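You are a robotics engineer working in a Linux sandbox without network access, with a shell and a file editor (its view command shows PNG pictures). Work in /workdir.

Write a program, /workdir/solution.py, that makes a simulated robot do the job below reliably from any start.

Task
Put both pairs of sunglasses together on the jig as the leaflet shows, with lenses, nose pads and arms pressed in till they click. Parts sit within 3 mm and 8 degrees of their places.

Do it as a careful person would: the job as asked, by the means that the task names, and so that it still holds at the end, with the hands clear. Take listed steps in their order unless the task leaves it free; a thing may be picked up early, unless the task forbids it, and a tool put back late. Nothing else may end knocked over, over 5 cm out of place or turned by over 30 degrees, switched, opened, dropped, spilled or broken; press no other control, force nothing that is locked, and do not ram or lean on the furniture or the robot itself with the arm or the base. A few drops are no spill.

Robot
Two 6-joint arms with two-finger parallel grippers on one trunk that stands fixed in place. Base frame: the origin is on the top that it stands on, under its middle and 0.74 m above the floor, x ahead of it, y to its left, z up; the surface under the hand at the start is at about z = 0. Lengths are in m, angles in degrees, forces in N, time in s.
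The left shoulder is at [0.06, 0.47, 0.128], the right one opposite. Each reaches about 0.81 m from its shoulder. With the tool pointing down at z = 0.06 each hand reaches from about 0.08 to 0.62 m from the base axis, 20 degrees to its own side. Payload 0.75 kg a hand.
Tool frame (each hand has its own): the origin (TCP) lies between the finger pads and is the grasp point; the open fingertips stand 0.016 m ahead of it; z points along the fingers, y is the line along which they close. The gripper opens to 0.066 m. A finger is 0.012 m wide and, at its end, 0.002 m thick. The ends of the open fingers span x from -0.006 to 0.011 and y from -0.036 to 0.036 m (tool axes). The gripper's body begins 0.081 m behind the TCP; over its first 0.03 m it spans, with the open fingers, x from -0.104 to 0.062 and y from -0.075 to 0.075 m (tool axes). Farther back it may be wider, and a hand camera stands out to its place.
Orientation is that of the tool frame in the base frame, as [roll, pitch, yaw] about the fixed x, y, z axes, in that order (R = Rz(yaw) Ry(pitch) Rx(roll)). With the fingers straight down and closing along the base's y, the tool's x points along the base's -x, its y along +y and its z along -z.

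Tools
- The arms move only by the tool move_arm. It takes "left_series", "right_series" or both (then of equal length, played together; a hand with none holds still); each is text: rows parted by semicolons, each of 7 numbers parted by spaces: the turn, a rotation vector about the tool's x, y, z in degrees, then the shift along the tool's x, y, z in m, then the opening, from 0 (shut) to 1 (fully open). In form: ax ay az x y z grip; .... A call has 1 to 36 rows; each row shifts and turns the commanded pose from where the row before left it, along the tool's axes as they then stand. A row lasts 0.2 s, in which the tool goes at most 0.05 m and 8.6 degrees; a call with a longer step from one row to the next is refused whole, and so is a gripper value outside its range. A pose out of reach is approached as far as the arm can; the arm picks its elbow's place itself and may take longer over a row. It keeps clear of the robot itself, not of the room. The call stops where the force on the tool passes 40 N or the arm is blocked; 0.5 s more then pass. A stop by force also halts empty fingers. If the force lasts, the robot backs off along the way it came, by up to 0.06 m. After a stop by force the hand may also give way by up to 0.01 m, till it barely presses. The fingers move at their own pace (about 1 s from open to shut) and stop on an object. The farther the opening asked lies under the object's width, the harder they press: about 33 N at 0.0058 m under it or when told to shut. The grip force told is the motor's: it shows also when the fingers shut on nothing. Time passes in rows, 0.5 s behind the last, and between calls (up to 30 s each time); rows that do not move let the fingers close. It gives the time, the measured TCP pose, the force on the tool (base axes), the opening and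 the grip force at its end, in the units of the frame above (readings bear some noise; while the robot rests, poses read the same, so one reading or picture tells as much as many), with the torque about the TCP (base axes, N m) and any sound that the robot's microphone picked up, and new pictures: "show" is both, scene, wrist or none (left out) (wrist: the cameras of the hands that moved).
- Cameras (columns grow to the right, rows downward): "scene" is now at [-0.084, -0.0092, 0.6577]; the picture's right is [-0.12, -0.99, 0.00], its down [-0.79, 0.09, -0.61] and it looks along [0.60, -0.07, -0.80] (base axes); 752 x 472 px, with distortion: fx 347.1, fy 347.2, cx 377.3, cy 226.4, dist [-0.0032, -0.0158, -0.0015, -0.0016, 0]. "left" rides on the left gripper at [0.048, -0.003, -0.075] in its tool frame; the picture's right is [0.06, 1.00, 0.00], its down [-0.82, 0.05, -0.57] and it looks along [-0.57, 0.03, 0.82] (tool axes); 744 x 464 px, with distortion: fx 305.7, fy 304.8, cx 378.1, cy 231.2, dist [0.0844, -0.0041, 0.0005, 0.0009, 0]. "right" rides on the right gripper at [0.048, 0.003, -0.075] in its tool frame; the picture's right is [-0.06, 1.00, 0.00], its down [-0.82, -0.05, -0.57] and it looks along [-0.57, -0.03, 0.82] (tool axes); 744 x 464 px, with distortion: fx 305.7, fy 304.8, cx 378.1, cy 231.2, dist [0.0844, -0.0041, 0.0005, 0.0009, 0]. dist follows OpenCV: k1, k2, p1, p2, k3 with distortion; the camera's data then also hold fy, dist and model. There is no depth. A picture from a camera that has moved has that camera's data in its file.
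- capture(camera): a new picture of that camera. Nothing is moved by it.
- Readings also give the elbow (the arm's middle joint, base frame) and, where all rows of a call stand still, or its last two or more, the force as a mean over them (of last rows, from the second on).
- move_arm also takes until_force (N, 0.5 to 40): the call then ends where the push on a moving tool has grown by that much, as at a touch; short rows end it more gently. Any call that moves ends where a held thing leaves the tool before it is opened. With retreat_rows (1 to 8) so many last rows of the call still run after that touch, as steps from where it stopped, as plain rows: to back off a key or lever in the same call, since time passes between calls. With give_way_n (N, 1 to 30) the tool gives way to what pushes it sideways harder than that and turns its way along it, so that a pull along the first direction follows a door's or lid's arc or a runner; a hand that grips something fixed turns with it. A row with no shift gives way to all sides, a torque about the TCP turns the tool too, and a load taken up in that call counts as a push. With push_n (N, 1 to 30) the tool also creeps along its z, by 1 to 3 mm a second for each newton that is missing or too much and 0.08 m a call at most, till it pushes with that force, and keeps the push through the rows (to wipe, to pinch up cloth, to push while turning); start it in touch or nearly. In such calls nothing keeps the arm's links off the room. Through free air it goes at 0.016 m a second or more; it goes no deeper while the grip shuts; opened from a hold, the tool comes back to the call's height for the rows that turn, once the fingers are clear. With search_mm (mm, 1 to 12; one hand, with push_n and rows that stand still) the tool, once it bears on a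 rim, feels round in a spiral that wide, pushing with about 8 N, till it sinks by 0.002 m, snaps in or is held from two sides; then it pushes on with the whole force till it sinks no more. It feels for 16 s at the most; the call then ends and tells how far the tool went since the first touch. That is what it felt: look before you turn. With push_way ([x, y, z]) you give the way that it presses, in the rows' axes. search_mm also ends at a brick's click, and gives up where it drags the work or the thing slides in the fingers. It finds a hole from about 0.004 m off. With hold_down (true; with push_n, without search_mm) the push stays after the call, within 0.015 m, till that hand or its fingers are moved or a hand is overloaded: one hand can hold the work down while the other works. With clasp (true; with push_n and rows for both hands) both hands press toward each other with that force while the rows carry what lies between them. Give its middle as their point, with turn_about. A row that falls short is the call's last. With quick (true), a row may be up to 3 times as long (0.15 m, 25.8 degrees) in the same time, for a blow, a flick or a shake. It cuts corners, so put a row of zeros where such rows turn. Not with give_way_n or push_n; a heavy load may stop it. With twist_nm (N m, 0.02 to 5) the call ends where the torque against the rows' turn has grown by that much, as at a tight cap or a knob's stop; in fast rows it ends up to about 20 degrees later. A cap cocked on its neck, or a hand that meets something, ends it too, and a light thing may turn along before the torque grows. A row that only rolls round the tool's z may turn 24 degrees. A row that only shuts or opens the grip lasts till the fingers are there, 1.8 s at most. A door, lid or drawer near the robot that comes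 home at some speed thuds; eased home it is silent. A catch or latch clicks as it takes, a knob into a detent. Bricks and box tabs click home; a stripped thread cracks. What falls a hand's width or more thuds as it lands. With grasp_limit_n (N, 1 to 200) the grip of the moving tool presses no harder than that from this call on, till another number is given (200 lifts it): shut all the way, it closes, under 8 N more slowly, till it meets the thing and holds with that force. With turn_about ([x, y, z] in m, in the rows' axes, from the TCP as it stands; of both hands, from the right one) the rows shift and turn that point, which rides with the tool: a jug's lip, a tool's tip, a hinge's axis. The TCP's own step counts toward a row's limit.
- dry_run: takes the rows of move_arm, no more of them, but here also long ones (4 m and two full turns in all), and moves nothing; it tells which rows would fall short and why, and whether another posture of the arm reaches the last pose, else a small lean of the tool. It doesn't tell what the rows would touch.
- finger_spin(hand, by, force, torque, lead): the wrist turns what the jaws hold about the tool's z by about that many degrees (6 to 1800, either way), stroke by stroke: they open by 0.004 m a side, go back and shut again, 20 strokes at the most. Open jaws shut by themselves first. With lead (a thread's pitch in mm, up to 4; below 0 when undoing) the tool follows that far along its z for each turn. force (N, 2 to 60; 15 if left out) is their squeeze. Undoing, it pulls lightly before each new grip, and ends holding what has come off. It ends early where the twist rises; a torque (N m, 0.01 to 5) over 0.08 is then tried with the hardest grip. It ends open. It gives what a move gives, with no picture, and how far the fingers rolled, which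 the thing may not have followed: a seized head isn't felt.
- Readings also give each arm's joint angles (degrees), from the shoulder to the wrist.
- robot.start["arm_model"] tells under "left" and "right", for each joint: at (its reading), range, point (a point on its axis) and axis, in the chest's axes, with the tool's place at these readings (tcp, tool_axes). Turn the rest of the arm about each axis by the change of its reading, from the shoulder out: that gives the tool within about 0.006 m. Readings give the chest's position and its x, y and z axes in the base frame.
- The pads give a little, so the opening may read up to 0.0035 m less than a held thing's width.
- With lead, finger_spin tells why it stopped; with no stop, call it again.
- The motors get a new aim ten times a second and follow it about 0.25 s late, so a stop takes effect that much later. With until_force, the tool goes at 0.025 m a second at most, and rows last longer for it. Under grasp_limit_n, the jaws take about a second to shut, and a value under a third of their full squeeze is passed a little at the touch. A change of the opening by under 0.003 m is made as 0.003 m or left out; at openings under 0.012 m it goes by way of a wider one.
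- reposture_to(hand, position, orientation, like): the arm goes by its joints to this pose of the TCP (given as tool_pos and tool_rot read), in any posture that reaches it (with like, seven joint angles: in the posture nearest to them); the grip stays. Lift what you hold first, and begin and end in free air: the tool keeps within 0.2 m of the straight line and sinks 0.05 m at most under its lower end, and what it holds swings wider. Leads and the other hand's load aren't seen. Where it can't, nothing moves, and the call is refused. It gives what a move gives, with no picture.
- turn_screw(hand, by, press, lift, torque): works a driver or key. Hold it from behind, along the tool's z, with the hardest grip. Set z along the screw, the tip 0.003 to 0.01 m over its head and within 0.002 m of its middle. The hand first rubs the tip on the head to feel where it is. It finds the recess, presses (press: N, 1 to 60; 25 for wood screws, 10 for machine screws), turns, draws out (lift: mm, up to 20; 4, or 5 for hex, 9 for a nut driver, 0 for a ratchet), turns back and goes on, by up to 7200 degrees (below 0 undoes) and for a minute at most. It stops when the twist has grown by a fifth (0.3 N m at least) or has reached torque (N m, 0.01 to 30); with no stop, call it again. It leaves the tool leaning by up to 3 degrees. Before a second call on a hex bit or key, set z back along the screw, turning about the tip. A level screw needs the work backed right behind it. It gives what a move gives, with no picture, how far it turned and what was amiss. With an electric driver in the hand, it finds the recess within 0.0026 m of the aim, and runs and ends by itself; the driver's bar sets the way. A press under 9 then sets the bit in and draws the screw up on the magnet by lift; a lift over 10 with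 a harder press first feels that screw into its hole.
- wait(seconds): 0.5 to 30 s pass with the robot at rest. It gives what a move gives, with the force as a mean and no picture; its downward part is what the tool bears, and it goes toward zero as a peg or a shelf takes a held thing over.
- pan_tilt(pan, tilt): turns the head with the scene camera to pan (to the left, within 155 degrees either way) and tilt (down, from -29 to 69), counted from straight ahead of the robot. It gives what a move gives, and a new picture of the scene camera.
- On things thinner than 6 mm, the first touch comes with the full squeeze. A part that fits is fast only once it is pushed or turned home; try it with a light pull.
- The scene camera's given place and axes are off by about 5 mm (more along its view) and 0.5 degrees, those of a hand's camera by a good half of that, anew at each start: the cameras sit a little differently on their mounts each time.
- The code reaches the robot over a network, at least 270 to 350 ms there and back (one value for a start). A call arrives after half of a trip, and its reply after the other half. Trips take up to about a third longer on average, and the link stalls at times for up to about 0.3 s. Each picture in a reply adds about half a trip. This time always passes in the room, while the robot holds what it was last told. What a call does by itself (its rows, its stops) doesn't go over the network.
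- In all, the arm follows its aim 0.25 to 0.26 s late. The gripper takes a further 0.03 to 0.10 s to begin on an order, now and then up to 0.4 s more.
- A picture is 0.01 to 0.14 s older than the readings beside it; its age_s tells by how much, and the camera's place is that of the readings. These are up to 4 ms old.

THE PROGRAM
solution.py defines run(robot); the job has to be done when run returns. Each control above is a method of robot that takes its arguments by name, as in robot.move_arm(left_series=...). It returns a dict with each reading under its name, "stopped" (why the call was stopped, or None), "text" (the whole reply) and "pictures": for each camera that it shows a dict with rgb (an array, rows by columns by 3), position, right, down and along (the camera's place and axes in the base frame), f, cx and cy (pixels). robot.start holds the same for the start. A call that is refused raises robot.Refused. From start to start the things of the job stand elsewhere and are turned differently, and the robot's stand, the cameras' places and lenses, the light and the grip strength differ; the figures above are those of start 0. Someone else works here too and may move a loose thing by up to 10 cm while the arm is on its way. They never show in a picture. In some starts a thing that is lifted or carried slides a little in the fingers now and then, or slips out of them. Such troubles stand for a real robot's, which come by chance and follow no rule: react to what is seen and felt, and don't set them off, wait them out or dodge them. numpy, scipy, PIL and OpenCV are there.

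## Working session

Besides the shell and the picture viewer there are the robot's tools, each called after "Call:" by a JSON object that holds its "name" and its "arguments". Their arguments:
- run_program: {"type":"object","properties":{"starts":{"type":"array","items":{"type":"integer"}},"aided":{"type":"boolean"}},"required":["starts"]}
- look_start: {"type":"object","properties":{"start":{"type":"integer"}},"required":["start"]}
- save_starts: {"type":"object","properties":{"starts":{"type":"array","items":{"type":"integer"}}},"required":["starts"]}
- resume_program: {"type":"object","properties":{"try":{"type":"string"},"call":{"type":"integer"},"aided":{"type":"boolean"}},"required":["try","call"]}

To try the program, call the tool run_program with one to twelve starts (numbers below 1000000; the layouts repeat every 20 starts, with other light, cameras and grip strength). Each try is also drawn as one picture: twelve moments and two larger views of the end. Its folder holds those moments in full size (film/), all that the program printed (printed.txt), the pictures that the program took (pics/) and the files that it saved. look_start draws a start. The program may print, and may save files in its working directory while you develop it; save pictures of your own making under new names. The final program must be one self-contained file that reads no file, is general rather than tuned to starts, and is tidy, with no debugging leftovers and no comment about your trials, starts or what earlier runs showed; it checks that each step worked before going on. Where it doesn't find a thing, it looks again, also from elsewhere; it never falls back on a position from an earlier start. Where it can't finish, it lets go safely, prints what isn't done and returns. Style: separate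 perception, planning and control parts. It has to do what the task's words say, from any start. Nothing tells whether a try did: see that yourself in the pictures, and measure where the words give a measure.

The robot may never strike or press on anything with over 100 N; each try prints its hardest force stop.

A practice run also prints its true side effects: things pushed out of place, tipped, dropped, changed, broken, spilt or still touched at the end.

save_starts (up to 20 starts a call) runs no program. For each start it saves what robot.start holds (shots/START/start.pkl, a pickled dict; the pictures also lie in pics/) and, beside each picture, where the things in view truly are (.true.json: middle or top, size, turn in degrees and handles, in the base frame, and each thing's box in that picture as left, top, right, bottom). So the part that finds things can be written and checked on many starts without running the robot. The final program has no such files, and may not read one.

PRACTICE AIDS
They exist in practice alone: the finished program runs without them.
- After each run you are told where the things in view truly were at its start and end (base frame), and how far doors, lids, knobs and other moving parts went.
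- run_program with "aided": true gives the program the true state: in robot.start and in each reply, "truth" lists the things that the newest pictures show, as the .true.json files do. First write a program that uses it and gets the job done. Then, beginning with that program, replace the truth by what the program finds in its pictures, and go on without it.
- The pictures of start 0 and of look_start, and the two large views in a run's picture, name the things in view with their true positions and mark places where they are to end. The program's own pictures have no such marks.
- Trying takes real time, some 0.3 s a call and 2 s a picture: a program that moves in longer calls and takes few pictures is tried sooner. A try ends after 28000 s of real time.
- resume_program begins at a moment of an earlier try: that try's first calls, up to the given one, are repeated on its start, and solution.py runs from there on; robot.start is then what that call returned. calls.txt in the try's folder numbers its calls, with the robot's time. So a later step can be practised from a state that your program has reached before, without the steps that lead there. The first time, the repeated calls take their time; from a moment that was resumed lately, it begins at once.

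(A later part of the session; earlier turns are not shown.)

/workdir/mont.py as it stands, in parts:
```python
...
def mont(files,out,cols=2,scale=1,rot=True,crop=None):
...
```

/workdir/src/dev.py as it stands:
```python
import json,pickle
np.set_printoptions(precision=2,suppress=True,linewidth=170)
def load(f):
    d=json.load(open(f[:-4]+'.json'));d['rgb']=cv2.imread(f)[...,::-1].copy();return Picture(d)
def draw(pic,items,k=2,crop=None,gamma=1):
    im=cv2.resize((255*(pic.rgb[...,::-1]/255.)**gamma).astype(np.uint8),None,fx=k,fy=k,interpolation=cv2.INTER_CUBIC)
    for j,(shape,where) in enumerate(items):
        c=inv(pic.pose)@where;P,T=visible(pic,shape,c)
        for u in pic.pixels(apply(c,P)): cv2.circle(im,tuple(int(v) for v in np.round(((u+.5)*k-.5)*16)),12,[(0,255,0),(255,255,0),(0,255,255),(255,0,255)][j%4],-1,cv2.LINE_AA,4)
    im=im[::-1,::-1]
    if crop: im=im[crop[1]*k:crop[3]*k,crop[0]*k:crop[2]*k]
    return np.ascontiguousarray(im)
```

```bash
cd /workdir && cat src/c_perception.py
```

```text
# ======================================================================================================
# Perception: poses of known shapes from single pictures
# ======================================================================================================

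class Picture:
    """A picture with its lens, the camera's pose and what is known to stand in its way."""

    def __init__(self, data):
        self.rgb = np.asarray(data["rgb"])
        self.smooth = cv2.GaussianBlur(self.rgb.astype(np.float32), (0, 0), 0.7)
        self.focal = np.array([data["f"], data.get("fy", data["f"])], float)
        self.centre = np.array([data["cx"], data["cy"]], float)
        self.dist = np.array(data.get("dist", np.zeros(5)), float)
        axes = Rotation.from_matrix(np.array([data["right"], data["down"], data["along"]], float).T)
        self.pose = pose(axes.as_matrix(), 1000 * np.array(data["position"], float))
        self.size = np.array(self.rgb.shape[1::-1])
        self.blinds = []
        self._slopes = None

    def pixels(self, points):
        """Where points of the camera's frame show."""
        depth = np.maximum(points[..., 2], 1.0)
        x, y = np.clip(points[..., 0] / depth, -2, 2), np.clip(points[..., 1] / depth, -2, 2)
        k1, k2, p1, p2, k3 = self.dist
        r = x * x + y * y
        scale = 1 + r * (k1 + r * (k2 + r * k3))
        return self.centre + self.focal * np.stack([x * scale + 2 * p1 * x * y + p2 * (r + 2 * x * x),
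                                                    y * scale + p1 * (r + 2 * y * y) + 2 * p2 * x * y], -1)

    def blind(self, corners):
        """Leaves out what lies in line with a convex body, given by its corners in the camera's frame."""
        self.blinds.append(ConvexHull(corners[:, :2] / np.maximum(corners[:, 2:], 5.0)).equations)

    def clear(self, points, margin=4.0):
        """Which points of the camera's frame show in the picture, away from its border and its blinds."""
        pixels = self.pixels(points)
        clear = (points[..., 2] > 15) & ((pixels > margin + 2) & (pixels < self.size - margin - 3)).all(-1)
        flat = points[..., :2] / np.maximum(points[..., 2:], 1.0)
        for sides in self.blinds:
            clear &= (flat @ sides[:, :2].T + sides[:, 2]).max(-1) > margin / self.focal[0]
        return clear

    def colours(self, pixels):
        pixels = pixels.astype(np.float32)
        return cv2.remap(self.smooth, pixels[..., 0], pixels[..., 1], cv2.INTER_CUBIC, None, cv2.BORDER_REPLICATE)

    def slopes(self):
        """The edges' directions as complex numbers of twice their angle, near 1 in size on a clear edge."""
        if self._slopes is None:
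            soft = cv2.GaussianBlur(self.smooth, (0, 0), 1.3)
            slope = (cv2.Sobel(soft, -1, 1, 0) + 1j * cv2.Sobel(soft, -1, 0, 1)) / 8
            slope = np.take_along_axis(slope, np.abs(slope).argmax(2)[..., None], 2)[..., 0]
            self._slopes = slope * slope / (np.abs(slope) ** 2 + 4)
        return self._slopes


def edge_pixels(picture, points, along, in_camera):
    """Where edge points show, and the edges' normals there."""
    pixels = picture.pixels(apply(in_camera, points))
    run = unit(picture.pixels(apply(in_camera, points + 0.1 * along)) - pixels)
    return pixels, np.stack([run[..., 1], -run[..., 0]], -1)


def visible(picture, shape, in_camera):
    seen = shape.seen_from(inv(in_camera)[:3, 3]) & picture.clear(apply(in_camera, shape.points))
    return shape.points[seen], shape.along[seen]


def nearest_edges(picture, pixels, normals, reach):
    """How far along its normal the likeliest edge lies from each pixel, and how much that counts (0 to 1)."""
    steps = np.arange(-reach - 1, reach + 1.01, 0.25)
    line = pixels[:, None] + steps[None, :, None] * normals[:, None]
    aside = normals[:, None, ::-1] * [-1, 1]
    profile = sum(picture.colours(line + k * aside) for k in (-1, 0, 1)) / 3
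    slope, steps = np.linalg.norm(profile[:, 4:] - profile[:, :-4], axis=2), steps[2:-2]
    peak = (slope[:, 1:-1] >= slope[:, :-2]) & (slope[:, 1:-1] > slope[:, 2:])
    merit = slope[:, 1:-1] * peak * np.exp(-0.5 * (steps[1:-1] / (0.8 * reach)) ** 2)
    best, rows = merit.argmax(1) + 1, np.arange(len(pixels))
    before, top, after = slope[rows, best - 1], slope[rows, best], slope[rows, best + 1]
    offset = steps[best] + 0.125 * (before - after) / np.minimum(before - 2 * top + after, -1e-6)
    weight = np.where((merit.max(1) > 0) & (top > 3), np.minimum(top / 15, 1), 0)
    return np.where(weight > 0, offset, 0), weight


class Fit:
    """A shape's pose in the base frame, with the share and the number of its edge points that were found."""

    def __init__(self, where, share=0.0, count=0):
        self.pose, self.share, self.count = where, share, count


def refine(picture, shape, guess, spread, reaches=(6, 4, 3, 2, 2)):
    """Lays the shape's edges on the picture's. The guess is good to spread: six numbers in its own axes."""
    start = in_camera = inv(picture.pose) @ guess
    trust = (0.5 / np.array(spread, float)) ** 2
    for reach in reaches:
        points, along = visible(picture, shape, in_camera)
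        if len(points) < 8:
            return Fit(guess)
        pixels, normals = edge_pixels(picture, points, along, in_camera)
        offset, weight = nearest_edges(picture, pixels, normals, reach)
        found = pixels + offset[:, None] * normals
        for _ in range(4):
            seen = apply(in_camera, points)
            miss = ((picture.pixels(seen) - found) * normals).sum(1)
            pull = np.c_[normals, -(normals * seen[:, :2]).sum(1) / seen[:, 2]] * picture.focal[0] / seen[:, 2:]
            pull = pull @ in_camera[:3, :3]
            slope = np.c_[pull, np.radians(np.cross(points, pull))]
            counts = weight ** 2 / (1 + (miss / (reach / 5)) ** 2)
            change = np.linalg.solve(slope.T @ (slope * counts[:, None]) + np.diag(trust),
                                     slope.T @ (counts * miss) + trust * six(inv(start) @ in_camera))
            in_camera = in_camera @ step(-change)
    hits = (np.abs(miss) < 0.9) & (weight > 0)
    return Fit(picture.pose @ in_camera, hits.mean(), int(hits.sum()))


def search(picture, shape, guess, changes, sweep, keep=4):
    """The few best poses among changes of the guess, each also swept across the picture by so many pixels."""
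    in_camera = inv(picture.pose) @ guess
    points, along = visible(picture, shape, in_camera)
    if len(points) < 8:
        return [guess]
    points, along = points[::1 + len(points) // 300], along[::1 + len(points) // 300]
    slopes = np.pad(picture.slopes(), sweep + 1)
    offsets = np.arange(-sweep, sweep + 1, 2)
    results = []
    for change in changes:
        pixels, normals = edge_pixels(picture, points, along, in_camera @ change)
        columns, rows = (np.clip(np.round(pixels), 0, picture.size - 1).astype(int) + sweep + 1).T
        wanted = (normals[:, 0] - 1j * normals[:, 1]) ** 2
        score = (slopes[rows + offsets[:, None, None], columns + offsets[None, :, None]] @ wanted).real
        row, column = np.unravel_index(score.argmax(), score.shape)
        middle = apply(in_camera @ change, points).mean(0)
        across = np.array([offsets[column], offsets[row]]) * middle[2] / picture.focal
        results.append((score.max(), picture.pose @ shift(*across) @ in_camera @ change))
    return [where for _, where in sorted(results, key=lambda result: -result[0])[:keep]]


def locate(picture, shape, guess, sweep=30, rolls=(-4, -2, 0, 2, 4), depths=(-8, 0, 8)):
    """The pose of a thing that shows within sweep pixels of the guess."""
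    eye = inv(guess) @ picture.pose
    changes = [eye @ shift(z=depth) @ turn(z=roll) @ inv(eye) for depth in depths for roll in rolls]
    fits = [refine(picture, shape, start, [10, 10, 10, 3, 3, 3], (8, 6, 4, 3, 2, 2))
            for start in search(picture, shape, guess, changes, sweep)]
    return max(fits, key=lambda fit: fit.count)


def camera_mount(picture, tool, opening):
    """The hand camera's pose in the tool frame, from where the fingers show, and how well they fit."""
    shape = fingers_shape(opening)
    changes = [shift(*(depth * (inv(tool) @ picture.pose)[:3, 2])) for depth in range(-15, 16, 3)]
    fits = [refine(picture, shape, start, [9, 9, 9, 0.3, 0.3, 0.3])
            for start in search(picture, shape, tool, changes, 36)]
    best = max(fits, key=lambda fit: fit.count)
    return inv(best.pose) @ picture.pose, best.share
```

```bash
cd /workdir && cat src/d_control.py src/devrun.py; cat dev.py; cat clear.py
```

```text
# ======================================================================================================
# Control: one arm with soft, sticky joints
# ======================================================================================================

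FULL_OPENING = 66.0
JOINTS = [0, 1, 3, 4, 5, 6]
WRIST = np.array([0.0, 0.0, -200.0])
STICTION = np.array([0.18, 0.65, 0.55, 0.25, 0.3, 0.3])     # how far a joint's aim may lead before it slips
SAG = np.array([0.0, -0.75, -0.35, 0.0, 0.0, 0.0])          # the lead that just bears the arm's weight
CREEP = np.array([0.02, 0.025, 0.08])                       # the share of its lead that a stuck joint creeps a second
STIFFNESS = np.array([6.3, 6.3, 6.3, 2.0, 2.0, 2.0])        # N m a degree
SHOWN = 1.4                                                 # N m that the force reading shows for a degree of a stuck joint's lead
TRACE = []


class Hand:
    """Keeps track of the aim that the motors were given, and steers by the lead of that aim, joint by joint."""

    def __init__(self, robot, side):
        self.robot, self.side = robot, side
        self.take(robot.start)
        self.aim = self.pose
        self.grip = self.opening
        self.mount = None
        self.rest = SAG.copy()

    def take(self, reply):
        def reading(name):
            return np.array(reply[f"{self.side}_{name}"], float)
        self.reply = reply
        axes = Rotation.from_euler("xyz", reading("tool_rot"), degrees=True).as_matrix()
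        self.pose = pose(axes, 1000 * reading("tool_pos"))
        self.opening = 1000 * float(reading("width"))
        self.force = reading("mean force" if f"{self.side}_mean force" in reply else "contact_force")
        self.joints = reading("joint angles")

    def jacobian(self, point=(0, 0, 0)):
        """How a point of the tool shifts, and the tool turns, for one degree of each joint."""
        model = self.robot.start["arm_model"][self.side]
        link, columns = shift(*1000 * np.array(self.reply["chest position"])), []
        for joint in JOINTS:
            axis, at = unit(np.array(model["axis"][joint], float)), 1000 * np.array(model["point"][joint])
            way = link[:3, :3] @ axis
            columns.append(np.r_[np.radians(np.cross(way, apply(self.pose, point) - apply(link, at))), way])
            link = link @ shift(*at) @ turn(*axis * (self.joints[joint] - model["at"][joint])) @ shift(*-at)
        return np.array(columns).T

    def strain(self):
        """The lead of the three big joints beyond their rest, as their motors' torques show it."""
        return -np.degrees(self.jacobian(WRIST)[:3, :3].T @ self.force) / 1000 / SHOWN

    def lead_now(self):
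        return np.linalg.solve(self.jacobian(), gap(self.pose, self.aim))

    def send(self, aims, **options):
        """Leads the aim through these poses, one a row."""
        for first in range(0, len(aims), 36):
            rows, last = [], None
            for aim in aims[first:first + 36]:
                change = np.zeros(6) if aim is last else six(inv(self.aim) @ aim)
                change, last = np.r_[np.round(change[:3], 1), np.round(change[3:], 2)], aim
                self.aim = self.aim @ step(change)
                rows.append("%.2f %.2f %.2f %.4f %.4f %.4f %.3f"
                            % (*change[3:], *change[:3] / 1000, self.grip / FULL_OPENING))
            self.take(self.robot.move_arm(**{self.side + "_series": "; ".join(rows)}, **options))
            if extra(self) or self.reply['stopped']: say('!!', self.reply['time_s'], self.reply['stopped'], extra(self))
        return self.reply

    def glide(self, *aims, pace=30.0, hold=0, **options):
        """Straight lines through the aims, at pace mm a row."""
        path, start = [], self.aim
        for aim in aims:
            way = gap(start, aim)
            count = int(max(np.linalg.norm(way[:3]) / pace, np.linalg.norm(way[3:]) / 7)) + 1
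            path += [moved(start, way * (k + 1) / count) for k in range(count)]
            start = aim
        return self.send(path + path[-1:] * hold, **options)

    def move(self, *goals, **options):
        """Straight lines through the goals, allowing for the arm's sag."""
        sag = self.jacobian() @ self.rest
        return self.glide(*[moved(goal, sag) for goal in goals], **options)

    def reset(self, goal):
        """Goes to a goal in free air by the joints, after which the aim is known for certain."""
        self.aim = moved(goal, self.jacobian() @ self.rest)
        angles = Rotation.from_matrix(self.aim[:3, :3]).as_euler("xyz", degrees=True)
        self.take(self.robot.reposture_to(hand=self.side, position=list(self.aim[:3, 3] / 1000),
                                          orientation=list(angles), like=list(self.joints)))

    def set_grip(self, opening, **options):
        self.grip = opening
        return self.send([self.aim] * 2, **options)

    def lead(self, lead, hold=3, **options):
        """Sets each joint's aim so far beyond where it would rest."""
        return self.glide(moved(self.pose, self.jacobian() @ (self.rest + lead)), hold=hold, **options)

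    def settle(self, goal, point, across=0.25, above=(-0.4, 0.4), rounds=14):
        """Brings a point of the tool over its place at the goal, so that the shoulder alone can lower it there."""
        t0 = self.reply['time_s']
        lead = np.zeros(6)
        for count in range(rounds):
            jacobian = self.jacobian(point)
            miss = apply(goal, point) - apply(self.pose, point)
            sink = jacobian[:3, 1] / jacobian[2, 1]
            aside = (miss - sink * miss[2])[:2]
            height = -miss[2]
            if np.linalg.norm(aside) < across and above[0] <= height <= above[1]:
                break
            miss += sink * np.mean(above)
            wrist = np.linalg.solve(jacobian, np.r_[miss, gap(self.pose, goal)[3:]])[3:]
            wrist = np.where(np.abs(wrist) > 0.6, wrist, 0)
            need = np.r_[np.linalg.solve(jacobian[:3, :3], miss - jacobian[:3, 3:] @ wrist), wrist]
            reach = np.abs(need[:3]) * np.linalg.norm(jacobian[:3, :3], axis=0)
            need[:3] *= reach > [0.4 * across, 0.3 * (above[1] - above[0]), 0.4 * across]
            slips = np.abs(need) > [0, 0.2, 0.15, 0, 0, 0]
            seconds = 0 if slips[1:].any() else np.clip((np.abs(need[1:3]) / CREEP[1:] / STICTION[1:3] / 0.65).max(), 1.5, 5)
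            push = np.where(slips, np.abs(need) + STICTION * [0.7, 0.75, 0.6, 0.6, 0.6, 0.6], 0)
            push[1:3] = np.where(slips[1:3], push[1:3], np.minimum(np.abs(need[1:3]) / CREEP[1:] / max(seconds, 1.5), 0.65 * STICTION[1:3]))
            push[1] += 0.45 * (slips[1] and need[1] < 0)
            if need[0] * lead[0] > 0:
                push[0] = max(push[0], min(abs(self.lead_now()[0] - self.rest[0]), 2 * STICTION[0]) + abs(need[0]))
            lead = np.sign(need) * push
            before = self.pose
            self.lead(lead, max(3, int((seconds - 1) / 0.2)))
            strain = self.strain()
            self.rest[1:3] += 0.25 * (self.lead_now()[:3] - strain - self.rest[:3])[1:]
            TRACE.append((self.reply['time_s'], aside, height, need, lead, np.linalg.solve(self.jacobian(), gap(before, self.pose)), strain, self.rest.copy()))
        self.rounds = count
        say('settle', count, '%.0fs' % (self.reply['time_s'] - t0), aside, '%.2f' % height, gap(self.pose, goal)[3:], self.rest[1:3])
        return np.linalg.norm(aside)

    def sink(self, depth, **options):
        """Lowers the tool by the shoulder alone, while the other joints stay stuck."""
        angle = -depth / self.jacobian()[2, 1]
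        return self.lead(np.array([0, angle + 0.55, 0, 0, 0, 0]), **options)

    def bear(self, point, force, **options):
        """Has a point of the tool, which touches something, push with this force."""
        lead = np.degrees(self.jacobian(point)[:3].T @ force) / 1000 / STIFFNESS
        return self.lead(lead + [0, 0.55, 0, 0, 0, 0], **options)

    def picture(self):
        self.send([self.aim] * 2, show="wrist")
        picture = Picture(self.reply["pictures"][self.side])
        if self.mount is not None:
            picture.pose = self.pose @ self.mount
            for outline in finger_outlines(self.opening):
                picture.blind(apply(inv(self.mount), outline))
        return picture


import pickle
np.set_printoptions(precision=2,suppress=True,linewidth=170)
say=print
def draw(pic,items,k=2,crop=None,gamma=1):
    im=cv2.resize((255*(pic.rgb[...,::-1]/255.)**gamma).astype(np.uint8),None,fx=k,fy=k,interpolation=cv2.INTER_CUBIC)
    for j,(shape,where) in enumerate(items):
        c=inv(pic.pose)@where;P,T=visible(pic,shape,c)
        for u in pic.pixels(apply(c,P)): cv2.circle(im,tuple(int(v) for v in np.round(((u+.5)*k-.5)*16)),12,[(0,255,0),(255,255,0),(0,255,255),(255,0,255)][j%4],-1,cv2.LINE_AA,4)
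    im=im[::-1,::-1]
    if crop: im=im[crop[1]*k:crop[3]*k,crop[0]*k:crop[2]*k]
    return np.ascontiguousarray(im)
def keep(name,pic,items=()):
    cv2.imwrite(name+'.jpg',draw(pic,items));pickle.dump((dict(rgb=pic.rgb,focal=pic.focal,centre=pic.centre,dist=pic.dist,pose=pic.pose,blinds=pic.blinds),[w for s,w in items]),open(name+'.pkl','wb'))
def truth(reply,word):
    t=reply.get('truth');t=t['things'] if isinstance(t,dict) else t
    return [(x['name'],x['centre'],x['yaw']+90,x['tilt'],x['foot_top_z']) for x in t or [] if word in x['name']]
def extra(h):
    keys=('stops so far','stopped in','time_s','left_','right_','chest','head','left j','right j')
    return [l for l in h.reply['text'].split('\n') if not l.startswith(keys)]
FRONT,LENS,PAD,JIG=front_shape(),lens_shape(),pad_shape(),jig_shape()
def tips(x,y,z,yaw=0,pitch=0,at=TIP_X): return shift(x,y,z)@fingers_down(yaw,pitch)@shift(-at,0,-TIP_Z)
def look(h,shape,guess,name,held=None,wide=True):
    pic=h.picture()
    if held:
        for body in held[0].hulls(): pic.blind(apply(inv(h.mount)@held[1],body))
    f=locate(pic,shape,guess) if wide else refine(pic,shape,guess,[5,5,5,1,1,1])
    say(name,'t',h.reply['time_s'],'%.2f'%f.share,f.count,six(inv(guess)@f.pose));keep(name,pic,[(shape,f.pose)]);pic.blinds=pic.blinds[:2];return pic,f.pose
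def part(pic,shape,guess,name,spread=[2,2,2,3,3,3]):
    f=refine(pic,shape,guess,spread);say(name,'%.2f'%f.share,f.count,six(inv(guess)@f.pose));keep(name,pic,[(shape,f.pose)]);return f.pose
MOUNT0=step([41.14,3.26,-67.94,-26.8,-28.67,90.48])
exec(open('src/a_geometry.py').read());exec(open('src/b_shapes.py').read())
np.set_printoptions(precision=0,suppress=True,linewidth=170)
def tips(x,y,z,yaw=0,pitch=0,at=TIP_X): return shift(x,y,z)@fingers_down(yaw,pitch)@shift(-at,0,-TIP_Z)
def boxes(op):
    b=[(-25,25,-75,75,-125,-81),(-104,-55,-25,25,-140,-96),(-60,-25,-20,20,-140,-110),(25,62,-13,13,-88,-60),(-30,30,-30,30,-220,-110)]
    for s in range(0,96,8):
        w=min(2+.454*(s+8),30)
        for k in (1,-1): b.append((max(-1-.366*(s+8),-24),min(9+.196*(s+8),24),*sorted((k*op/2,k*(op/2+w))),15.5-s-8,15.5-s))
    return np.array(b,float)
def arm(x,y,z):
    zz=np.arange(0,141,2.);cx=np.interp(zz,[0,96,116,140],[0,-1,-8,-24])
    return np.vstack([np.c_[x+cx+i*4.7,y+j*3+0*zz,z+zz] for i in (-1,1) for j in (-1,1)])
def dist(T,op,P):
    Q=apply(inv(T),P)[:,None];b=boxes(op);return np.linalg.norm(np.maximum(0,np.maximum(b[:,::2]-Q,Q-b[:,1::2])),axis=2).min()
BA=np.vstack([arm(64.5,s*35,9) for s in (1,-1)])
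def table(name,f,yaws,ps=(-10,0,5,10,15,20,25)):
    print(name,'yaws',list(yaws))
    for p in ps: print('%4d'%p,np.array([f(y,p) for y in yaws]))
if __name__=='__main__':
    table('lens y=50',lambda y,p:dist(tips(8,50,23,y,p),56,BA),range(-120,121,15))
    table('pad',lambda y,p:dist(tips(12.8,0,24,y,p),28,BA),(-10,-5,0,5,10))
    table('front near rim y=33.7',lambda y,p:dist(tips(-55,33.7,20,y,p),66,BA),range(-120,121,30),(-10,0,10))
    TA=np.vstack([arm(13,85.8+s*65.8,34) for s in (1,-1)])
    table('coral left lens on jig',lambda y,p:dist(tips(0,-52,35,y,p),52,TA),range(-120,121,15))
    table('coral right lens on jig',lambda y,p:dist(tips(0,-119.5,35,y,p),52,TA),range(-120,121,15),(0,10))
    table('coral pad on jig',lambda y,p:dist(tips(11,-85.8,38,y,p),28,TA),(0,),(0,10,20))
    table('coral front',lambda y,p:dist(tips(0,-119.5,30,y,p),66,TA),(60,90,120),(0,10))
    for h in (60,70,80,90): print(h,[round(dist(tips(13,-20,34+h,0,p),16,TA)) for p in (0,10,20)])cat: dev.py: No such file or directory
```

```bash
cd /workdir && cat src/dev.py src/exp.py; cat mont.py; cat ba.py; cat ba_jig.py; ls runs/024_start0 runs/024_start0/pics shots/0 shots/0/pics; cat tab.py
```

```text
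import json,pickle
np.set_printoptions(precision=2,suppress=True,linewidth=170)
def load(f):
    d=json.load(open(f[:-4]+'.json'));d['rgb']=cv2.imread(f)[...,::-1].copy();return Picture(d)
def draw(pic,items,k=2,crop=None,gamma=1):
    im=cv2.resize((255*(pic.rgb[...,::-1]/255.)**gamma).astype(np.uint8),None,fx=k,fy=k,interpolation=cv2.INTER_CUBIC)
    for j,(shape,where) in enumerate(items):
        c=inv(pic.pose)@where;P,T=visible(pic,shape,c)
        for u in pic.pixels(apply(c,P)): cv2.circle(im,tuple(int(v) for v in np.round(((u+.5)*k-.5)*16)),12,[(0,255,0),(255,255,0),(0,255,255),(255,0,255)][j%4],-1,cv2.LINE_AA,4)
    im=im[::-1,::-1]
    if crop: im=im[crop[1]*k:crop[3]*k,crop[0]*k:crop[2]*k]
    return np.ascontiguousarray(im)
def run(robot):
    h=Hand(robot,'right');h.mount=MOUNT0
    h.reset(shift(z=100)@h.pose)
    B=board_shape().add(LENS,[8,50,21.8]).add(LENS,[8,-50,21.8]).add(PAD,[12.8,0,20.4])
    O=shift(293,-315,0)@turn(z=-8);Jg=shift(350,0,0);Y,PI=0,12
    h.move(shift(z=40)@h.pose,O@tips(-60,0,200,0,0),O@tips(-20,0,90,Y,PI));pic,O=look(h,B,O,'b0')
    h.set_grip(30)
    h.move(O@tips(8,0,45,Y,PI));pic,O=look(h,B,O,'b1',wide=False)
    L=part(pic,PAD,O@shift(12.8,0,20.4),'l1',[1,1,.2,.2,.2,2]);P=(4,0,15.5)
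    g=L@tips(0,0,4,Y,PI);h.move(shift(z=3)@g,pace=8);h.settle(g,P,.7,(-.5,.7))
    pic,O=look(h,B,O,'b2',wide=False);L=part(pic,PAD,O@shift(12.8,0,20.4),'l2',[1,1,.2,.2,.2,2])
    g=L@tips(0,0,4,Y,PI);h.settle(g,P,.5,(-.5,.7));h.lead(np.zeros(6),0)
    h.set_grip(0);say('grip',h.opening,h.reply['right_grip_force'],six(inv(g)@h.pose));inh=inv(h.pose)@L
    h.move(O@tips(8,0,60,Y,PI),pace=10);pic=h.picture();inh=inv(h.pose)@part(pic,PAD,h.pose@inh,'held',[1,1,.3,1,1,2]);say(h.opening,truth(h.reply,'white'))
    S=jig_shape().add(FRONT,[0,-NEST_Y,NEST_Z]);y=-NEST_Y
    h.move(O@tips(-80,0,100,Y,PI),Jg@shift(-60,y,NEST_Z+70)@inv(inh),Jg@shift(30,y,NEST_Z+70)@inv(inh))
    pic,Jg=look(h,S,Jg,'jig0',(PAD,inh))
    h.move(Jg@shift(11,y,NEST_Z+28)@inv(inh))
    pic,Jg=look(h,S,Jg,'jig1',(PAD,inh),False)
    g=Jg@shift(11,y,NEST_Z+9)@inv(inh);h.move(shift(z=3)@g,pace=8);h.settle(g,inh[:3,3],.6,(1,3))
    pic,Jg=look(h,S,Jg,'jig2',(PAD,inh),False)
    for b in PAD.hulls(): pic.blind(apply(inv(h.mount)@inh,b))
    F=part(pic,FRONT,Jg@shift(0,-NEST_Y,NEST_Z),'f2',[1,1,.5,.2,.2,1]);pic.blinds=pic.blinds[:2];part(pic,PAD,h.pose@inh,'held2',[.5,.5,.3,1,1,1])
    g=F@shift(11,0,9)@inv(inh);h.settle(g,inh[:3,3],.4,(.5,2))
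    for n in (4,4,8,12,16,20,25):
        h.bear(inh[:3,3],-n*UP);say(n,six(inv(F)@h.pose@inh),h.force,truth(h.reply,'white'))
    h.lead(np.zeros(6));h.set_grip(26);h.move(shift(z=30)@h.pose,pace=10);h.set_grip(66)
    pic=h.picture();F=part(pic,FRONT,F,'f5',[2,2,1,.3,.3,1]);L=part(pic,PAD,F@shift(11,0,5),'l5',[1,1,1,2,2,2]);say(six(inv(F)@L),truth(h.reply,'white'))
    h.move(shift(z=140)@h.pose,O@tips(-20,-35,210,0,0),O@tips(10,-35,130,0,12));pic,O=look(h,B,O,'a0')
    h.set_grip(26);g=O@tips(63.5,-35,97,0,12);h.move(g,pace=10);h.settle(g,P,1,(-1.5,1.5));pic,O=look(h,B,O,'a1',wide=False)
    g=O@tips(63.5,-35,97,0,12);h.settle(g,P,.5,(-1,1));h.lead(np.zeros(6),0);h.set_grip(0);say('grip',h.opening);pic,O=look(h,B,O,'a2',wide=False)
    say('tool in board',six(inv(O)@h.pose))
    h.move(O@shift(z=60)@inv(O)@h.pose,pace=5);keep('a3',h.picture());say(truth(h.reply,'coral sunglasses arm'))
    h.move(shift(z=90)@h.pose,tips(250,-60,270,0,12));keep('a4',h.picture())
    l=Hand(robot,'left');l.reset(tips(250,100,240,-90,55));l.move(tips(250,-10,175,-90,55));keep('t0',l.picture());say(six(l.pose),six(h.pose))
    h.move(tips(250,-60,270,90,12));keep('t1',l.picture());l.move(tips(250,100,240,-90,55))
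import cv2,sys,numpy as np
def mont(files,out,cols=2,scale=1,rot=True,crop=None):
    ims=[]
    for f in files:
        im=cv2.imread(f) if isinstance(f,str) else f
        if crop: im=im[crop[1]:crop[3],crop[0]:crop[2]]
        if rot: im=im[::-1,::-1]
        im=cv2.resize(im,None,fx=scale,fy=scale,interpolation=cv2.INTER_CUBIC if scale>1 else cv2.INTER_AREA)
        if isinstance(f,str): cv2.putText(im,f.split('/')[-1],(3,14),0,0.5,(0,255,255),1)
        ims.append(im)
    h=max(i.shape[0] for i in ims);w=max(i.shape[1] for i in ims)
    ims=[np.pad(i,((0,h-i.shape[0]),(0,w-i.shape[1]),(0,0))) for i in ims]
    while len(ims)%cols: ims.append(np.zeros_like(ims[0]))
    cv2.imwrite(out,np.vstack([np.hstack(ims[i:i+cols]) for i in range(0,len(ims),cols)]))
from geo import *
from scipy.optimize import least_squares
from scipy.ndimage import map_coordinates
Z=np.array([0,0,1.])
class M:
    "edges: P,T,n1,n2,tag ; solids for occlusion (mm)"
    def __init__(s): s.e=[];s.sol=[]
    def circle(s,cx,cy,z,r,top=True,inner=False,n=48,tag='',foot=False):
        a=(np.arange(n)+.5)*2*np.pi/n;d=np.c_[np.cos(a),np.sin(a),0*a]
        s.e.append((np.array([cx,cy,z])+r*d,np.cross(Z,d),-d if inner else d,np.tile(Z if top else -Z,(n,1)),[tag]*n,np.full(n,foot)))
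    def line(s,a,b,n1,n2,n=8,tag='',foot=False):
        a=np.array(a,float);b=np.array(b,float);t=np.linspace(0.12,0.88,n)[:,None]
        s.e.append((a+t*(b-a),np.tile((b-a)/np.linalg.norm(b-a),(n,1)),np.tile(n1,(n,1)),np.tile(n2,(n,1)),[tag]*n,np.full(n,foot)))
    def poly(s,pts,z,top=True,n=6,tag='',inner=False,foot=False,skip=()):
        for i in range(len(pts)):
            if i in skip: continue
            a=np.r_[pts[i],z];b=np.r_[pts[(i+1)%len(pts)],z];d=(b-a)/np.linalg.norm(b-a);o=np.cross(d,Z)
            s.line(a,b,-o if inner else o,Z if top else -Z,n,tag,foot)
    def rect(s,x0,x1,y0,y1): return [(x0,y0),(x1,y0),(x1,y1),(x0,y1)]
    def box(s,x0,x1,y0,y1,z0,z1,n=6,tag='',foot=None,vert=True):
        r=s.rect(x0,x1,y0,y1);s.poly(r,z1,True,n,tag)
        if foot is not None: s.poly(r,z0,foot,n,tag+'_b',foot=foot)
        if vert:
            for x,y in r: s.line((x,y,z0),(x,y,z1),[np.sign(x-(x0+x1)/2),0,0],[0,np.sign(y-(y0+y1)/2),0],4,tag+'_v')
        s.sol.append((z0,z1,lambda x,y:(x>x0+.2)&(x<x1-.2)&(y>y0+.2)&(y<y1-.2)))
    def ring(s,cx,cy,r0,r1,z0,z1):
        s.sol.append((z0,z1,lambda x,y:(np.hypot(x-cx,y-cy)<r1-.2)&(np.hypot(x-cx,y-cy)>r0+.2)))
    def done(s):
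        s.P,s.T,s.n1,s.n2,s.tag,s.foot=[np.concatenate([e[i] for e in s.e]) for i in range(6)];return s
    def vis(s,c):
        v=c-s.P;v/=np.linalg.norm(v,axis=1)[:,None];a=(v*s.n1).sum(1);b=(v*s.n2).sum(1)
        ok=np.where(s.foot,(a>.15)&(b>.15),(np.maximum(a,b)>.12)&((np.minimum(a,b)<0.0)|(np.minimum(a,b)>.3)))
        for z0,z1,f in s.sol:
            for z in np.linspace(z0+.1,z1-.1,max(3,int((z1-z0)/1.5))):
                t=(z-s.P[:,2])/v[:,2];ok&=~((t>.3)&f(s.P[:,0]+t*v[:,0],s.P[:,1]+t*v[:,1]))
        return ok,np.minimum(a,b)<0
class View:
    def __init__(s,f,obj):
        s.f=f;s.c=load(f);x,y,yaw=obj;R=Rot.from_euler('z',yaw,degrees=True).as_matrix()
        s.R=s.R0=R.T@s.c.R;s.p=s.p0=R.T@(s.c.p-[x,y,0])*1000
        s.im=cv2.GaussianBlur(s.c.rgb.astype(np.float32),(0,0),0.7)
        m=np.zeros(s.im.shape[:2],np.uint8)
        if 'right' in f:
            P=[[(0,150),(0,240),(252,322),(260,282),(125,0),(0,0)],[(744,0),(580,0),(470,270),(483,305),(744,235)]]
        else: P=[[(0,120),(0,225),(258,300),(268,255),(135,0),(0,0)],[(744,0),(580,0),(464,268),(472,312),(744,265)]]
        for q in P: cv2.fillPoly(m,[np.array([743,463])-np.array(q)],1)
        s.mask=cv2.dilate(m,np.ones((7,7)))
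    def seed(s,dp,dr): s.p=s.p0+dp;s.R=Rot.from_rotvec(dr,degrees=True).as_matrix()@s.R0
    def uv(s,P,d=np.zeros(6)):
        return s.c.pc((P-s.p-d[3:])@(s.R@Rot.from_rotvec(d[:3]).as_matrix()))
    def apply(s,d): s.R=s.R@Rot.from_rotvec(d[:3]).as_matrix();s.p=s.p+d[3:]
    def samples(s,m):
        ok,sil=m.vis(s.p);q=(m.P-s.p)@s.R;ok&=(q[:,2]>20)&(np.abs(q[:,0])<1.4*q[:,2])&(np.abs(q[:,1])<q[:,2])
        uv=s.uv(m.P);t=s.uv(m.P+m.T*.1)-uv;t/=np.linalg.norm(t,axis=1)[:,None];n=np.c_[t[:,1],-t[:,0]]
        ok&=(uv[:,0]>6)&(uv[:,0]<737)&(uv[:,1]>6)&(uv[:,1]<457)
        i=np.flatnonzero(ok);i=i[s.mask[uv[i,1].astype(int),uv[i,0].astype(int)]==0]
        return i,uv[i],n[i]
    def acquire(s,m,A=7,B=6,rolls=(-4,-2,0,2,4),dzs=(-8,0,8),st=.7):
        g=cv2.GaussianBlur(s.im,(0,0),1.5);gx=cv2.Sobel(g,-1,1,0)/8;gy=cv2.Sobel(g,-1,0,1)/8
        k=(gx**2+gy**2).argmax(2)[...,None];gx=np.take_along_axis(gx,k,2)[...,0];gy=np.take_along_axis(gy,k,2)[...,0]
        z=(gx+1j*gy);z=z*z/(np.abs(z)**2+4);z[s.mask>0]=0
        i,_,_=s.samples(m);best=(-1,)
        def sc(d):
            uv=s.uv(m.P[i],d);t=s.uv(m.P[i]+m.T[i]*.1,d)-uv;n=(t[:,1]-1j*t[:,0]);n=n*n/np.abs(n)**2
            u=np.clip(np.round(uv).astype(int),0,[743,463]);return (z[u[:,1],u[:,0]]*n.conj()).real.mean()
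        for roll in np.radians(rolls):
          for dz in dzs:
            for a in np.radians(np.arange(-A,A+.1,st)):
              for b in np.radians(np.arange(-B,B+.1,st)):
                d=np.r_[a,b,roll,0,0,dz];v=sc(d)
                if v>best[0]: best=(v,d)
        s.apply(best[1]);return best[0]
    def match(s,m,L):
        i,uv,n=s.samples(m);t=np.arange(-L-1,L+1.01,.25);tt=np.c_[-n[:,1],n[:,0]]
        pr=0
        for o in (-1,0,1):
            X=(uv[:,None]+t[None,:,None]*n[:,None]+o*tt[:,None]).astype(np.float32)
            pr=pr+cv2.remap(s.im,X[...,0],X[...,1],cv2.INTER_CUBIC)/3
        g=np.linalg.norm(pr[:,4:]-pr[:,:-4],axis=2);t=t[2:-2]
        pk=(g[:,1:-1]>=g[:,:-2])&(g[:,1:-1]>g[:,2:]);sc=g[:,1:-1]*pk*np.exp(-.5*(t[1:-1]/(L*.8))**2)
        k=sc.argmax(1)+1;r=np.arange(len(i));a,b,c=g[r,k-1],g[r,k],g[r,k+1]
        off=t[k]+.25*.5*(a-c)/np.minimum(a-2*b+c,-1e-6);ok=(sc.max(1)>0)&(b>4)
        s.m=(i[ok],(uv+off[:,None]*n)[ok],n[ok],np.minimum(b[ok]/15,1))
    def res(s,m,d=np.zeros(6)):
        i,uv,n,w=s.m;return ((s.uv(m.P[i],d)-uv)*n).sum(1)*w
    def fit(s,m,Ls=(8,6,4,3,2,2)):
        for L in Ls:
            s.match(m,L);r=least_squares(lambda d:s.res(m,d),np.zeros(6),loss='cauchy',f_scale=L/5,x_scale=[.01]*3+[1]*3);s.apply(r.x)
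    def draw(s,m,k=2):
        im=cv2.resize(s.c.rgb[...,::-1],None,fx=k,fy=k,interpolation=cv2.INTER_CUBIC);i,uv,n=s.samples(m)
        for u in uv: cv2.circle(im,tuple(np.round(((u+.5)*k-.5)*16).astype(int)),12,(0,255,0),-1,cv2.LINE_AA,4)
        return im
def bundle(views,mk,par,free,Ls=(3,2,2,1.5)):
    for L in Ls:
        m=mk(par)
        for v in views: v.match(m,L)
        nf=len(free)
        def f(x):
            p=dict(par);p.update({k:par[k]+x[j] for j,k in enumerate(free)});m=mk(p)
            return np.concatenate([v.res(m,x[nf+6*j:nf+6*j+6]) for j,v in enumerate(views)]+[x[:nf]*.3])
        r=least_squares(f,np.zeros(nf+6*len(views)),loss='cauchy',f_scale=.4,x_scale=[1]*nf+([.01]*3+[1]*3)*len(views),max_nfev=12)
        for j,k in enumerate(free): par[k]+=r.x[j]
        for j,v in enumerate(views): v.apply(r.x[nf+6*j:nf+6*j+6])
    sd=np.sqrt(np.diag(np.linalg.inv(r.jac.T@r.jac)))*.4
    print(' '.join('%s=%.2f(%.2f)'%(k,par[k],sd[j]) for j,k in enumerate(free)))
    m=mk(par)
    for v in views: print(v.f[5:],len(v.m[0]),'med %.2f'%np.median(np.abs(v.res(m))),'dp',(v.p-v.p0).round(1),'dr',Rot.from_matrix(v.R@v.R0.T).as_rotvec(degrees=True).round(1))
from ba import *
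from mont import mont
par=dict(W=170,D=50,h=12,nest=86,cx=0,e=34,r1=25,z1=24,r2=20.7,z2=26,bx=13,by=66,bw=4.4,bd=6,bz=24,px=-10,pr=4.5,pz=32)
def mk(p):
    g=type('P',(),p);m=M();m.box(-g.D,g.D,-g.W,g.W,0,g.h,n=40,tag='plate',vert=False)
    for ns in (-1,1):
        for s in (-1,1):
            y=ns*g.nest+s*g.e
            m.circle(g.cx,y,g.z1,g.r1,tag='step');m.circle(g.cx,y,g.z2,g.r2,tag='top');m.circle(g.cx,y,g.h,g.r1,tag='foot',foot=True)
            m.ring(g.cx,y,-1,g.r1,g.h,g.z1);m.ring(g.cx,y,-1,g.r2,g.z1,g.z2)
            y=ns*g.nest+s*g.by;m.box(g.bx-g.bd,g.bx+g.bd,y-g.bw,y+g.bw,g.h,g.bz,tag='block',foot=True)
        m.ring(g.px,ns*g.nest,-1,g.pr,g.h,g.pz)
    return m.done()
if __name__=='__main__':
    fs=['runs/003_start0/pics/015_right.png']+[f'runs/004_start0/pics/{n}_right.png' for n in ['013','014','016','017','021','023','024']]
    V=[View(f,(0.35,0,0)) for f in fs];m=mk(par)
    for v in V: v.seed([6,-2,-13],[-1.5,-1.6,2.2]);print(v.acquire(m,4,4,(-1,0,1),(-3,0,3),.4));v.fit(m,(6,5,4,3,2))
    free=[k for k in par if k not in ('W','h','px','pr','pz')]
    bundle(V,mk,par,free,(3,3));
    for v in V: v.fit(mk(par))
    bundle(V,mk,par,free)
    pickle.dump((par,V),open('jig.pkl','wb'))
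    mont([V[i].draw(mk(par),2)[40:560] for i in (3,4)],"pics/a.png",cols=1)
runs/024_start0:
a0.jpg
a0.pkl
a1.jpg
a1.pkl
a2.jpg
a2.pkl
a3.jpg
a3.pkl
a4.jpg
a4.pkl
b0.jpg
b0.pkl
b1.jpg
b1.pkl
b2.jpg
b2.pkl
calls.txt
f2.jpg
f2.pkl
f5.jpg
f5.pkl
film
film.png
held.jpg
held.pkl
held2.jpg
held2.pkl
jig0.jpg
jig0.pkl
jig1.jpg
jig1.pkl
jig2.jpg
jig2.pkl
l1.jpg
l1.pkl
l2.jpg
l2.pkl
l5.jpg
l5.pkl
pics
printed.txt
solution.py
t0.jpg
t0.pkl
t1.jpg
t1.pkl

runs/024_start0/pics:
104_right.json
104_right.png
107_right.json
107_right.png
111_right.json
111_right.png
115_right.json
115_right.png
122_right.json
122_right.png
125_right.json
125_right.png
127_right.json
127_right.png
133_right.json
133_right.png
151_right.json
151_right.png
153_right.json
153_right.png
159_right.json
159_right.png
167_right.json
167_right.png
169_right.json
169_right.png
171_right.json
171_right.png
175_left.json
175_left.png
177_left.json
177_left.png

shots/0:
pics
start.pkl

shots/0/pics:
000_left.json
000_left.png
000_left.true.json
000_right.json
000_right.png
000_right.true.json
000_scene.json
000_scene.png
000_scene.true.json
import json,pickle
for i in range(20):
    th={}
    for c in ['scene','left','right']:
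        for t in json.load(open(f'shots/{i}/pics/000_{c}.true.json'))['things']:
            th[(t['name'],tuple(t['centre']))]=t
    s=pickle.load(open(f'shots/{i}/start.pkl','rb'))
    print('---',i, 'L',s['left_tool_pos'],s['left_tool_rot'],'R',s['right_tool_pos'],s['right_tool_rot'],s['head pan, tilt'], s['chest position'])
    for (n,c),t in sorted(th.items()):
        if 'board' in n or 'jig' in n or 'leaf' in n or 'front' in n or not any(w in n for w in ['lens','pad','arm']): print('   ',n,c,t['size'],t['yaw'])
```

View /workdir/start0/pics/000_scene.png

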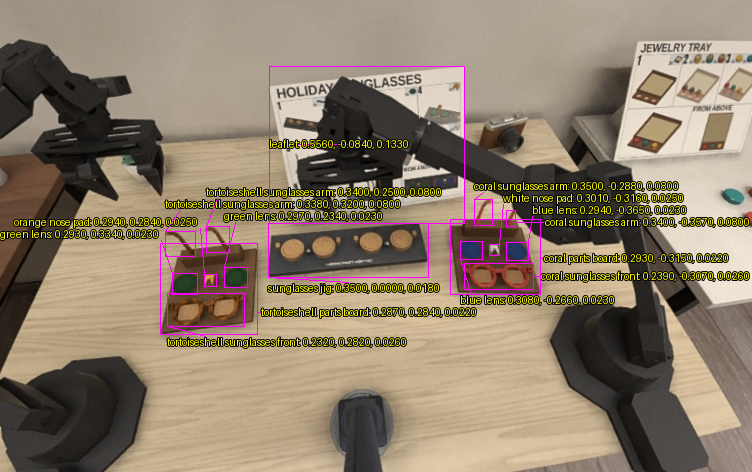

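```bash
cd /workdir && python -c "
from mont import mont
d='runs/024_start0/'
mont([d+x+'.jpg' for x in ['jig0','jig1','jig2','l5']],'pics/a.png',2,0.62,rot=False)
mont([d+'pics/'+x+'.png' for x in ['159_right','167_right','169_right','175_left']],'pics/b.png',2,1.2)
"; cat runs/024_start0/printed.txt; cat shots/0/pics/000_scene.true.json | head -60
```

```text
b0 t 188.9 0.83 319 [-5.1   5.22 -0.7   2.    1.1  -2.74]
b1 t 193.3 0.75 189 [ 1.93 -1.18  0.7  -0.07 -0.36 -0.33]
l1 1.00 62 [ 0.1   0.01 -0.19  0.02 -0.04  0.22]
settle 2 3s [-0.32  0.25] 0.50 [-0.28 -0.19  0.31] [-0.67 -0.25]
b2 t 199.6 0.65 147 [ 0.99 -0.61  0.01 -0.04 -0.25 -0.17]
l2 0.81 50 [ 0.29  0.01 -0.41  0.03 -0.08  0.36]
settle 2 7s [ 0.11 -0.15] 0.58 [ 0.33  0.   -0.52] [-0.58 -0.23]
grip 16.299999999999997 33.0 [-0.01  0.38 -0.58  0.21 -0.05 -0.58]
held 0.84 26 [ 0.12  0.17 -0.15  0.1  -0.41  0.22]
16.299999999999997 [('white nose pad', [0.294, -0.319, 0.056], -8.0, 1, [0.051, 0.061])]
jig0 t 217.2 0.88 209 [-1.3   7.28  1.45  1.08  0.58 -2.78]
jig1 t 220.0 0.44 208 [-0.18 -0.97  2.    0.27  0.37 -0.41]
settle 3 10s [-0.09  0.05] 1.48 [-0.17 -0.05  0.31] [-0.82 -0.26]
jig2 t 232.6 0.40 135 [-2.15 -0.03  3.53  1.65  1.4   1.07]
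f2 0.59 126 [ 0.46  0.03  0.36  0.3  -0.17 -0.6 ]
held2 0.84 27 [ 0.06 -0.02 -0.14  0.01 -0.51 -0.02]
settle 4 11s [0.06 0.  ] 0.53 [-0.18  0.08  0.33] [-0.76 -0.48]
4 [10.42 -1.08  6.47 -0.3   0.21 -0.33] [-1.62 -2.78  2.54] [('white nose pad', [0.353, -0.085, 0.045], 0.0, 2, [0.039, 0.05])]
4 [10.42 -1.08  6.47 -0.3   0.21 -0.33] [-1.85 -2.88  4.95] [('white nose pad', [0.353, -0.085, 0.045], 0.0, 2, [0.039, 0.05])]
8 [10.52 -1.01  6.37 -0.4   0.21 -0.35] [-1.49 -2.19 10.03] [('white nose pad', [0.353, -0.085, 0.045], 0.0, 2, [0.039, 0.05])]
12 [10.51 -0.91  6.36 -0.4   0.21 -0.35] [-0.21 -0.3  13.22] [('white nose pad', [0.353, -0.085, 0.045], 0.0, 2, [0.039, 0.05])]
16 [10.55 -0.96  6.26 -0.5   0.12 -0.27] [-0.41  0.22 18.44] [('white nose pad', [0.353, -0.085, 0.045], 0.0, 2, [0.039, 0.05])]
20 [10.65 -0.96  6.16 -0.5   0.12 -0.27] [-0.52 -0.02 20.5 ] [('white nose pad', [0.353, -0.085, 0.045], 0.0, 2, [0.039, 0.05])]
25 [10.59 -0.87  6.05 -0.5   0.02 -0.26] [-1.19 -0.93 21.69] [('white nose pad', [0.353, -0.085, 0.045], 0.0, 1, [0.039, 0.05])]
f5 0.51 161 [-0.02  0.41  0.69  0.29  0.3   0.37]
l5 1.00 62 [ 1.   -0.83 -1.84 -1.04 -2.4  -1.16]
[12.   -0.83  3.16 -1.04 -2.4  -1.16] [('white nose pad', [0.355, -0.085, 0.042], -1.0, 0, [0.037, 0.047])]
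a0 t 268.7 0.75 212 [-2.18  3.64  1.34  0.34  0.13  0.75]
settle 2 3s [0.14 0.73] -0.28 [-0.29 -0.18 -0.  ] [-0.67 -0.5 ]
a1 t 277.6 0.94 113 [ 2.53  0.09 -0.39  0.13 -0.92 -0.19]
settle 4 10s [ 0.08 -0.34] -0.22 [ 0.11  0.13 -0.49] [-0.54 -0.57]
grip 3.8
a2 t 291.6 0.93 114 [-0.07  0.   -0.1   0.    0.01  0.01]
tool in board [ 64.23 -34.64 112.97  -0.72 167.76  -0.04]
[('coral sunglasses arm', [0.347, -0.291, 0.08], -9.0, 1, [0.009, 0.15]), ('coral sunglasses arm', [0.338, -0.361, 0.135], -8.0, 1, [0.065, 0.205])]
[248.7    5.1  184.4   94.81  94.   -48.35] [252.9  -59.5  284.8   -0.2  167.6   -0.85]
{"time_s": 0.0, "things": [{"name": "tortoiseshell sunglasses front", "centre": [0.232, 0.282, 0.026], "size": [0.141, 0.055, 0.011], "yaw": -88.0, "tilt": 0, "foot_top_z": [0.02, 0.031], "box": [167, 293, 244, 326]}, {"name": "coral sunglasses front", "centre": [0.239, -0.307, 0.026], "size": [0.141, 0.055, 0.011], "yaw": -98.0, "tilt": 0, "foot_top_z": [0.02, 0.031], "box": [464, 263, 533, 289]}, {"name": "green lens", "centre": [0.293, 0.334, 0.023], "size": [0.046, 0.046, 0.003], "yaw": -88.0, "tilt": 0, "foot_top_z": [0.022, 0.025], "box": [172, 273, 197, 294]}, {"name": "green lens", "centre": [0.297, 0.234, 0.023], "size": [0.046, 0.046, 0.003], "yaw": -88.0, "tilt": 0, "foot_top_z": [0.022, 0.025], "box": [224, 267, 247, 287]}, {"name": "orange nose pad", "centre": [0.294, 0.284, 0.025], "size": [0.017, 0.021, 0.01], "yaw": -88.0, "tilt": 0, "foot_top_z": [0.02, 0.03], "box": [204, 274, 216, 286]}, {"name": "tortoiseshell sunglasses arm", "centre": [0.338, 0.32, 0.08], "size": [0.006, 0.033, 0.14], "yaw": -88.0, "tilt": 1, "foot_top_z": [0.009, 0.15], "box": [165, 231, 195, 256]}, {"name": "tortoiseshell sunglasses arm", "centre": [0.34, 0.25, 0.08], "size": [0.006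, 0.033, 0.14], "yaw": -88.0, "tilt": 1, "foot_top_z": [0.009, 0.15], "box": [206, 226, 229, 252]}, {"name": "blue lens", "centre": [0.308, -0.266, 0.023], "size": [0.046, 0.046, 0.003], "yaw": -98.0, "tilt": 0, "foot_top_z": [0.022, 0.025], "box": [460, 241, 482, 259]}, {"name": "blue lens", "centre": [0.294, -0.365, 0.023], "size": [0.046, 0.046, 0.003], "yaw": -98.0, "tilt": 0, "foot_top_z": [0.022, 0.025], "box": [506, 242, 528, 260]}, {"name": "white nose pad", "centre": [0.301, -0.316, 0.025], "size": [0.017, 0.021, 0.01], "yaw": -98.0, "tilt": 0, "foot_top_z": [0.02, 0.03], "box": [489, 244, 499, 255]}, {"name": "coral sunglasses arm", "centre": [0.35, -0.288, 0.08], "size": [0.006, 0.033, 0.14], "yaw": -98.0, "tilt": 1, "foot_top_z": [0.009, 0.15], "box": [474, 199, 492, 225]}, {"name": "coral sunglasses arm", "centre": [0.34, -0.357, 0.08], "size": [0.006, 0.033, 0.14], "yaw": -98.0, "tilt": 1, "foot_top_z": [0.009, 0.15], "box": [506, 210, 515, 226]}, {"name": "sunglasses jig", "centre": [0.35, 0.0, 0.018], "size": [0.34, 0.1, 0.035], "yaw": -90.0, "tilt": 0, "foot_top_z": [0.0, 0.035], "box": [268, 223, 428, 277]}, {"name": "tortoiseshell parts board", "centre": [0.287, 0.284, 0.022], "size": [0.17, 0.17, 0.044], "yaw": -88.0, "tilt": 0, "foot_top_z": [0.0, 0.044], "box": [160, 243, 257, 334]}, {"name": "leaflet", "centre": [0.556, -0.084, 0.133], "size": [0.42, 0.193, 0.265], "yaw": -85.0, "tilt": 0, "foot_top_z": [0.0, 0.265], "box": [269, 66, 464, 223]}, {"name": "coral parts board", "centre": [0.293, -0.315, 0.022], "size": [0.17, 0.17, 0.044], "yaw": -98.0, "tilt": 0, "foot_top_z": [0.0, 0.044], "box": [450, 219, 540, 294]}]}
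```

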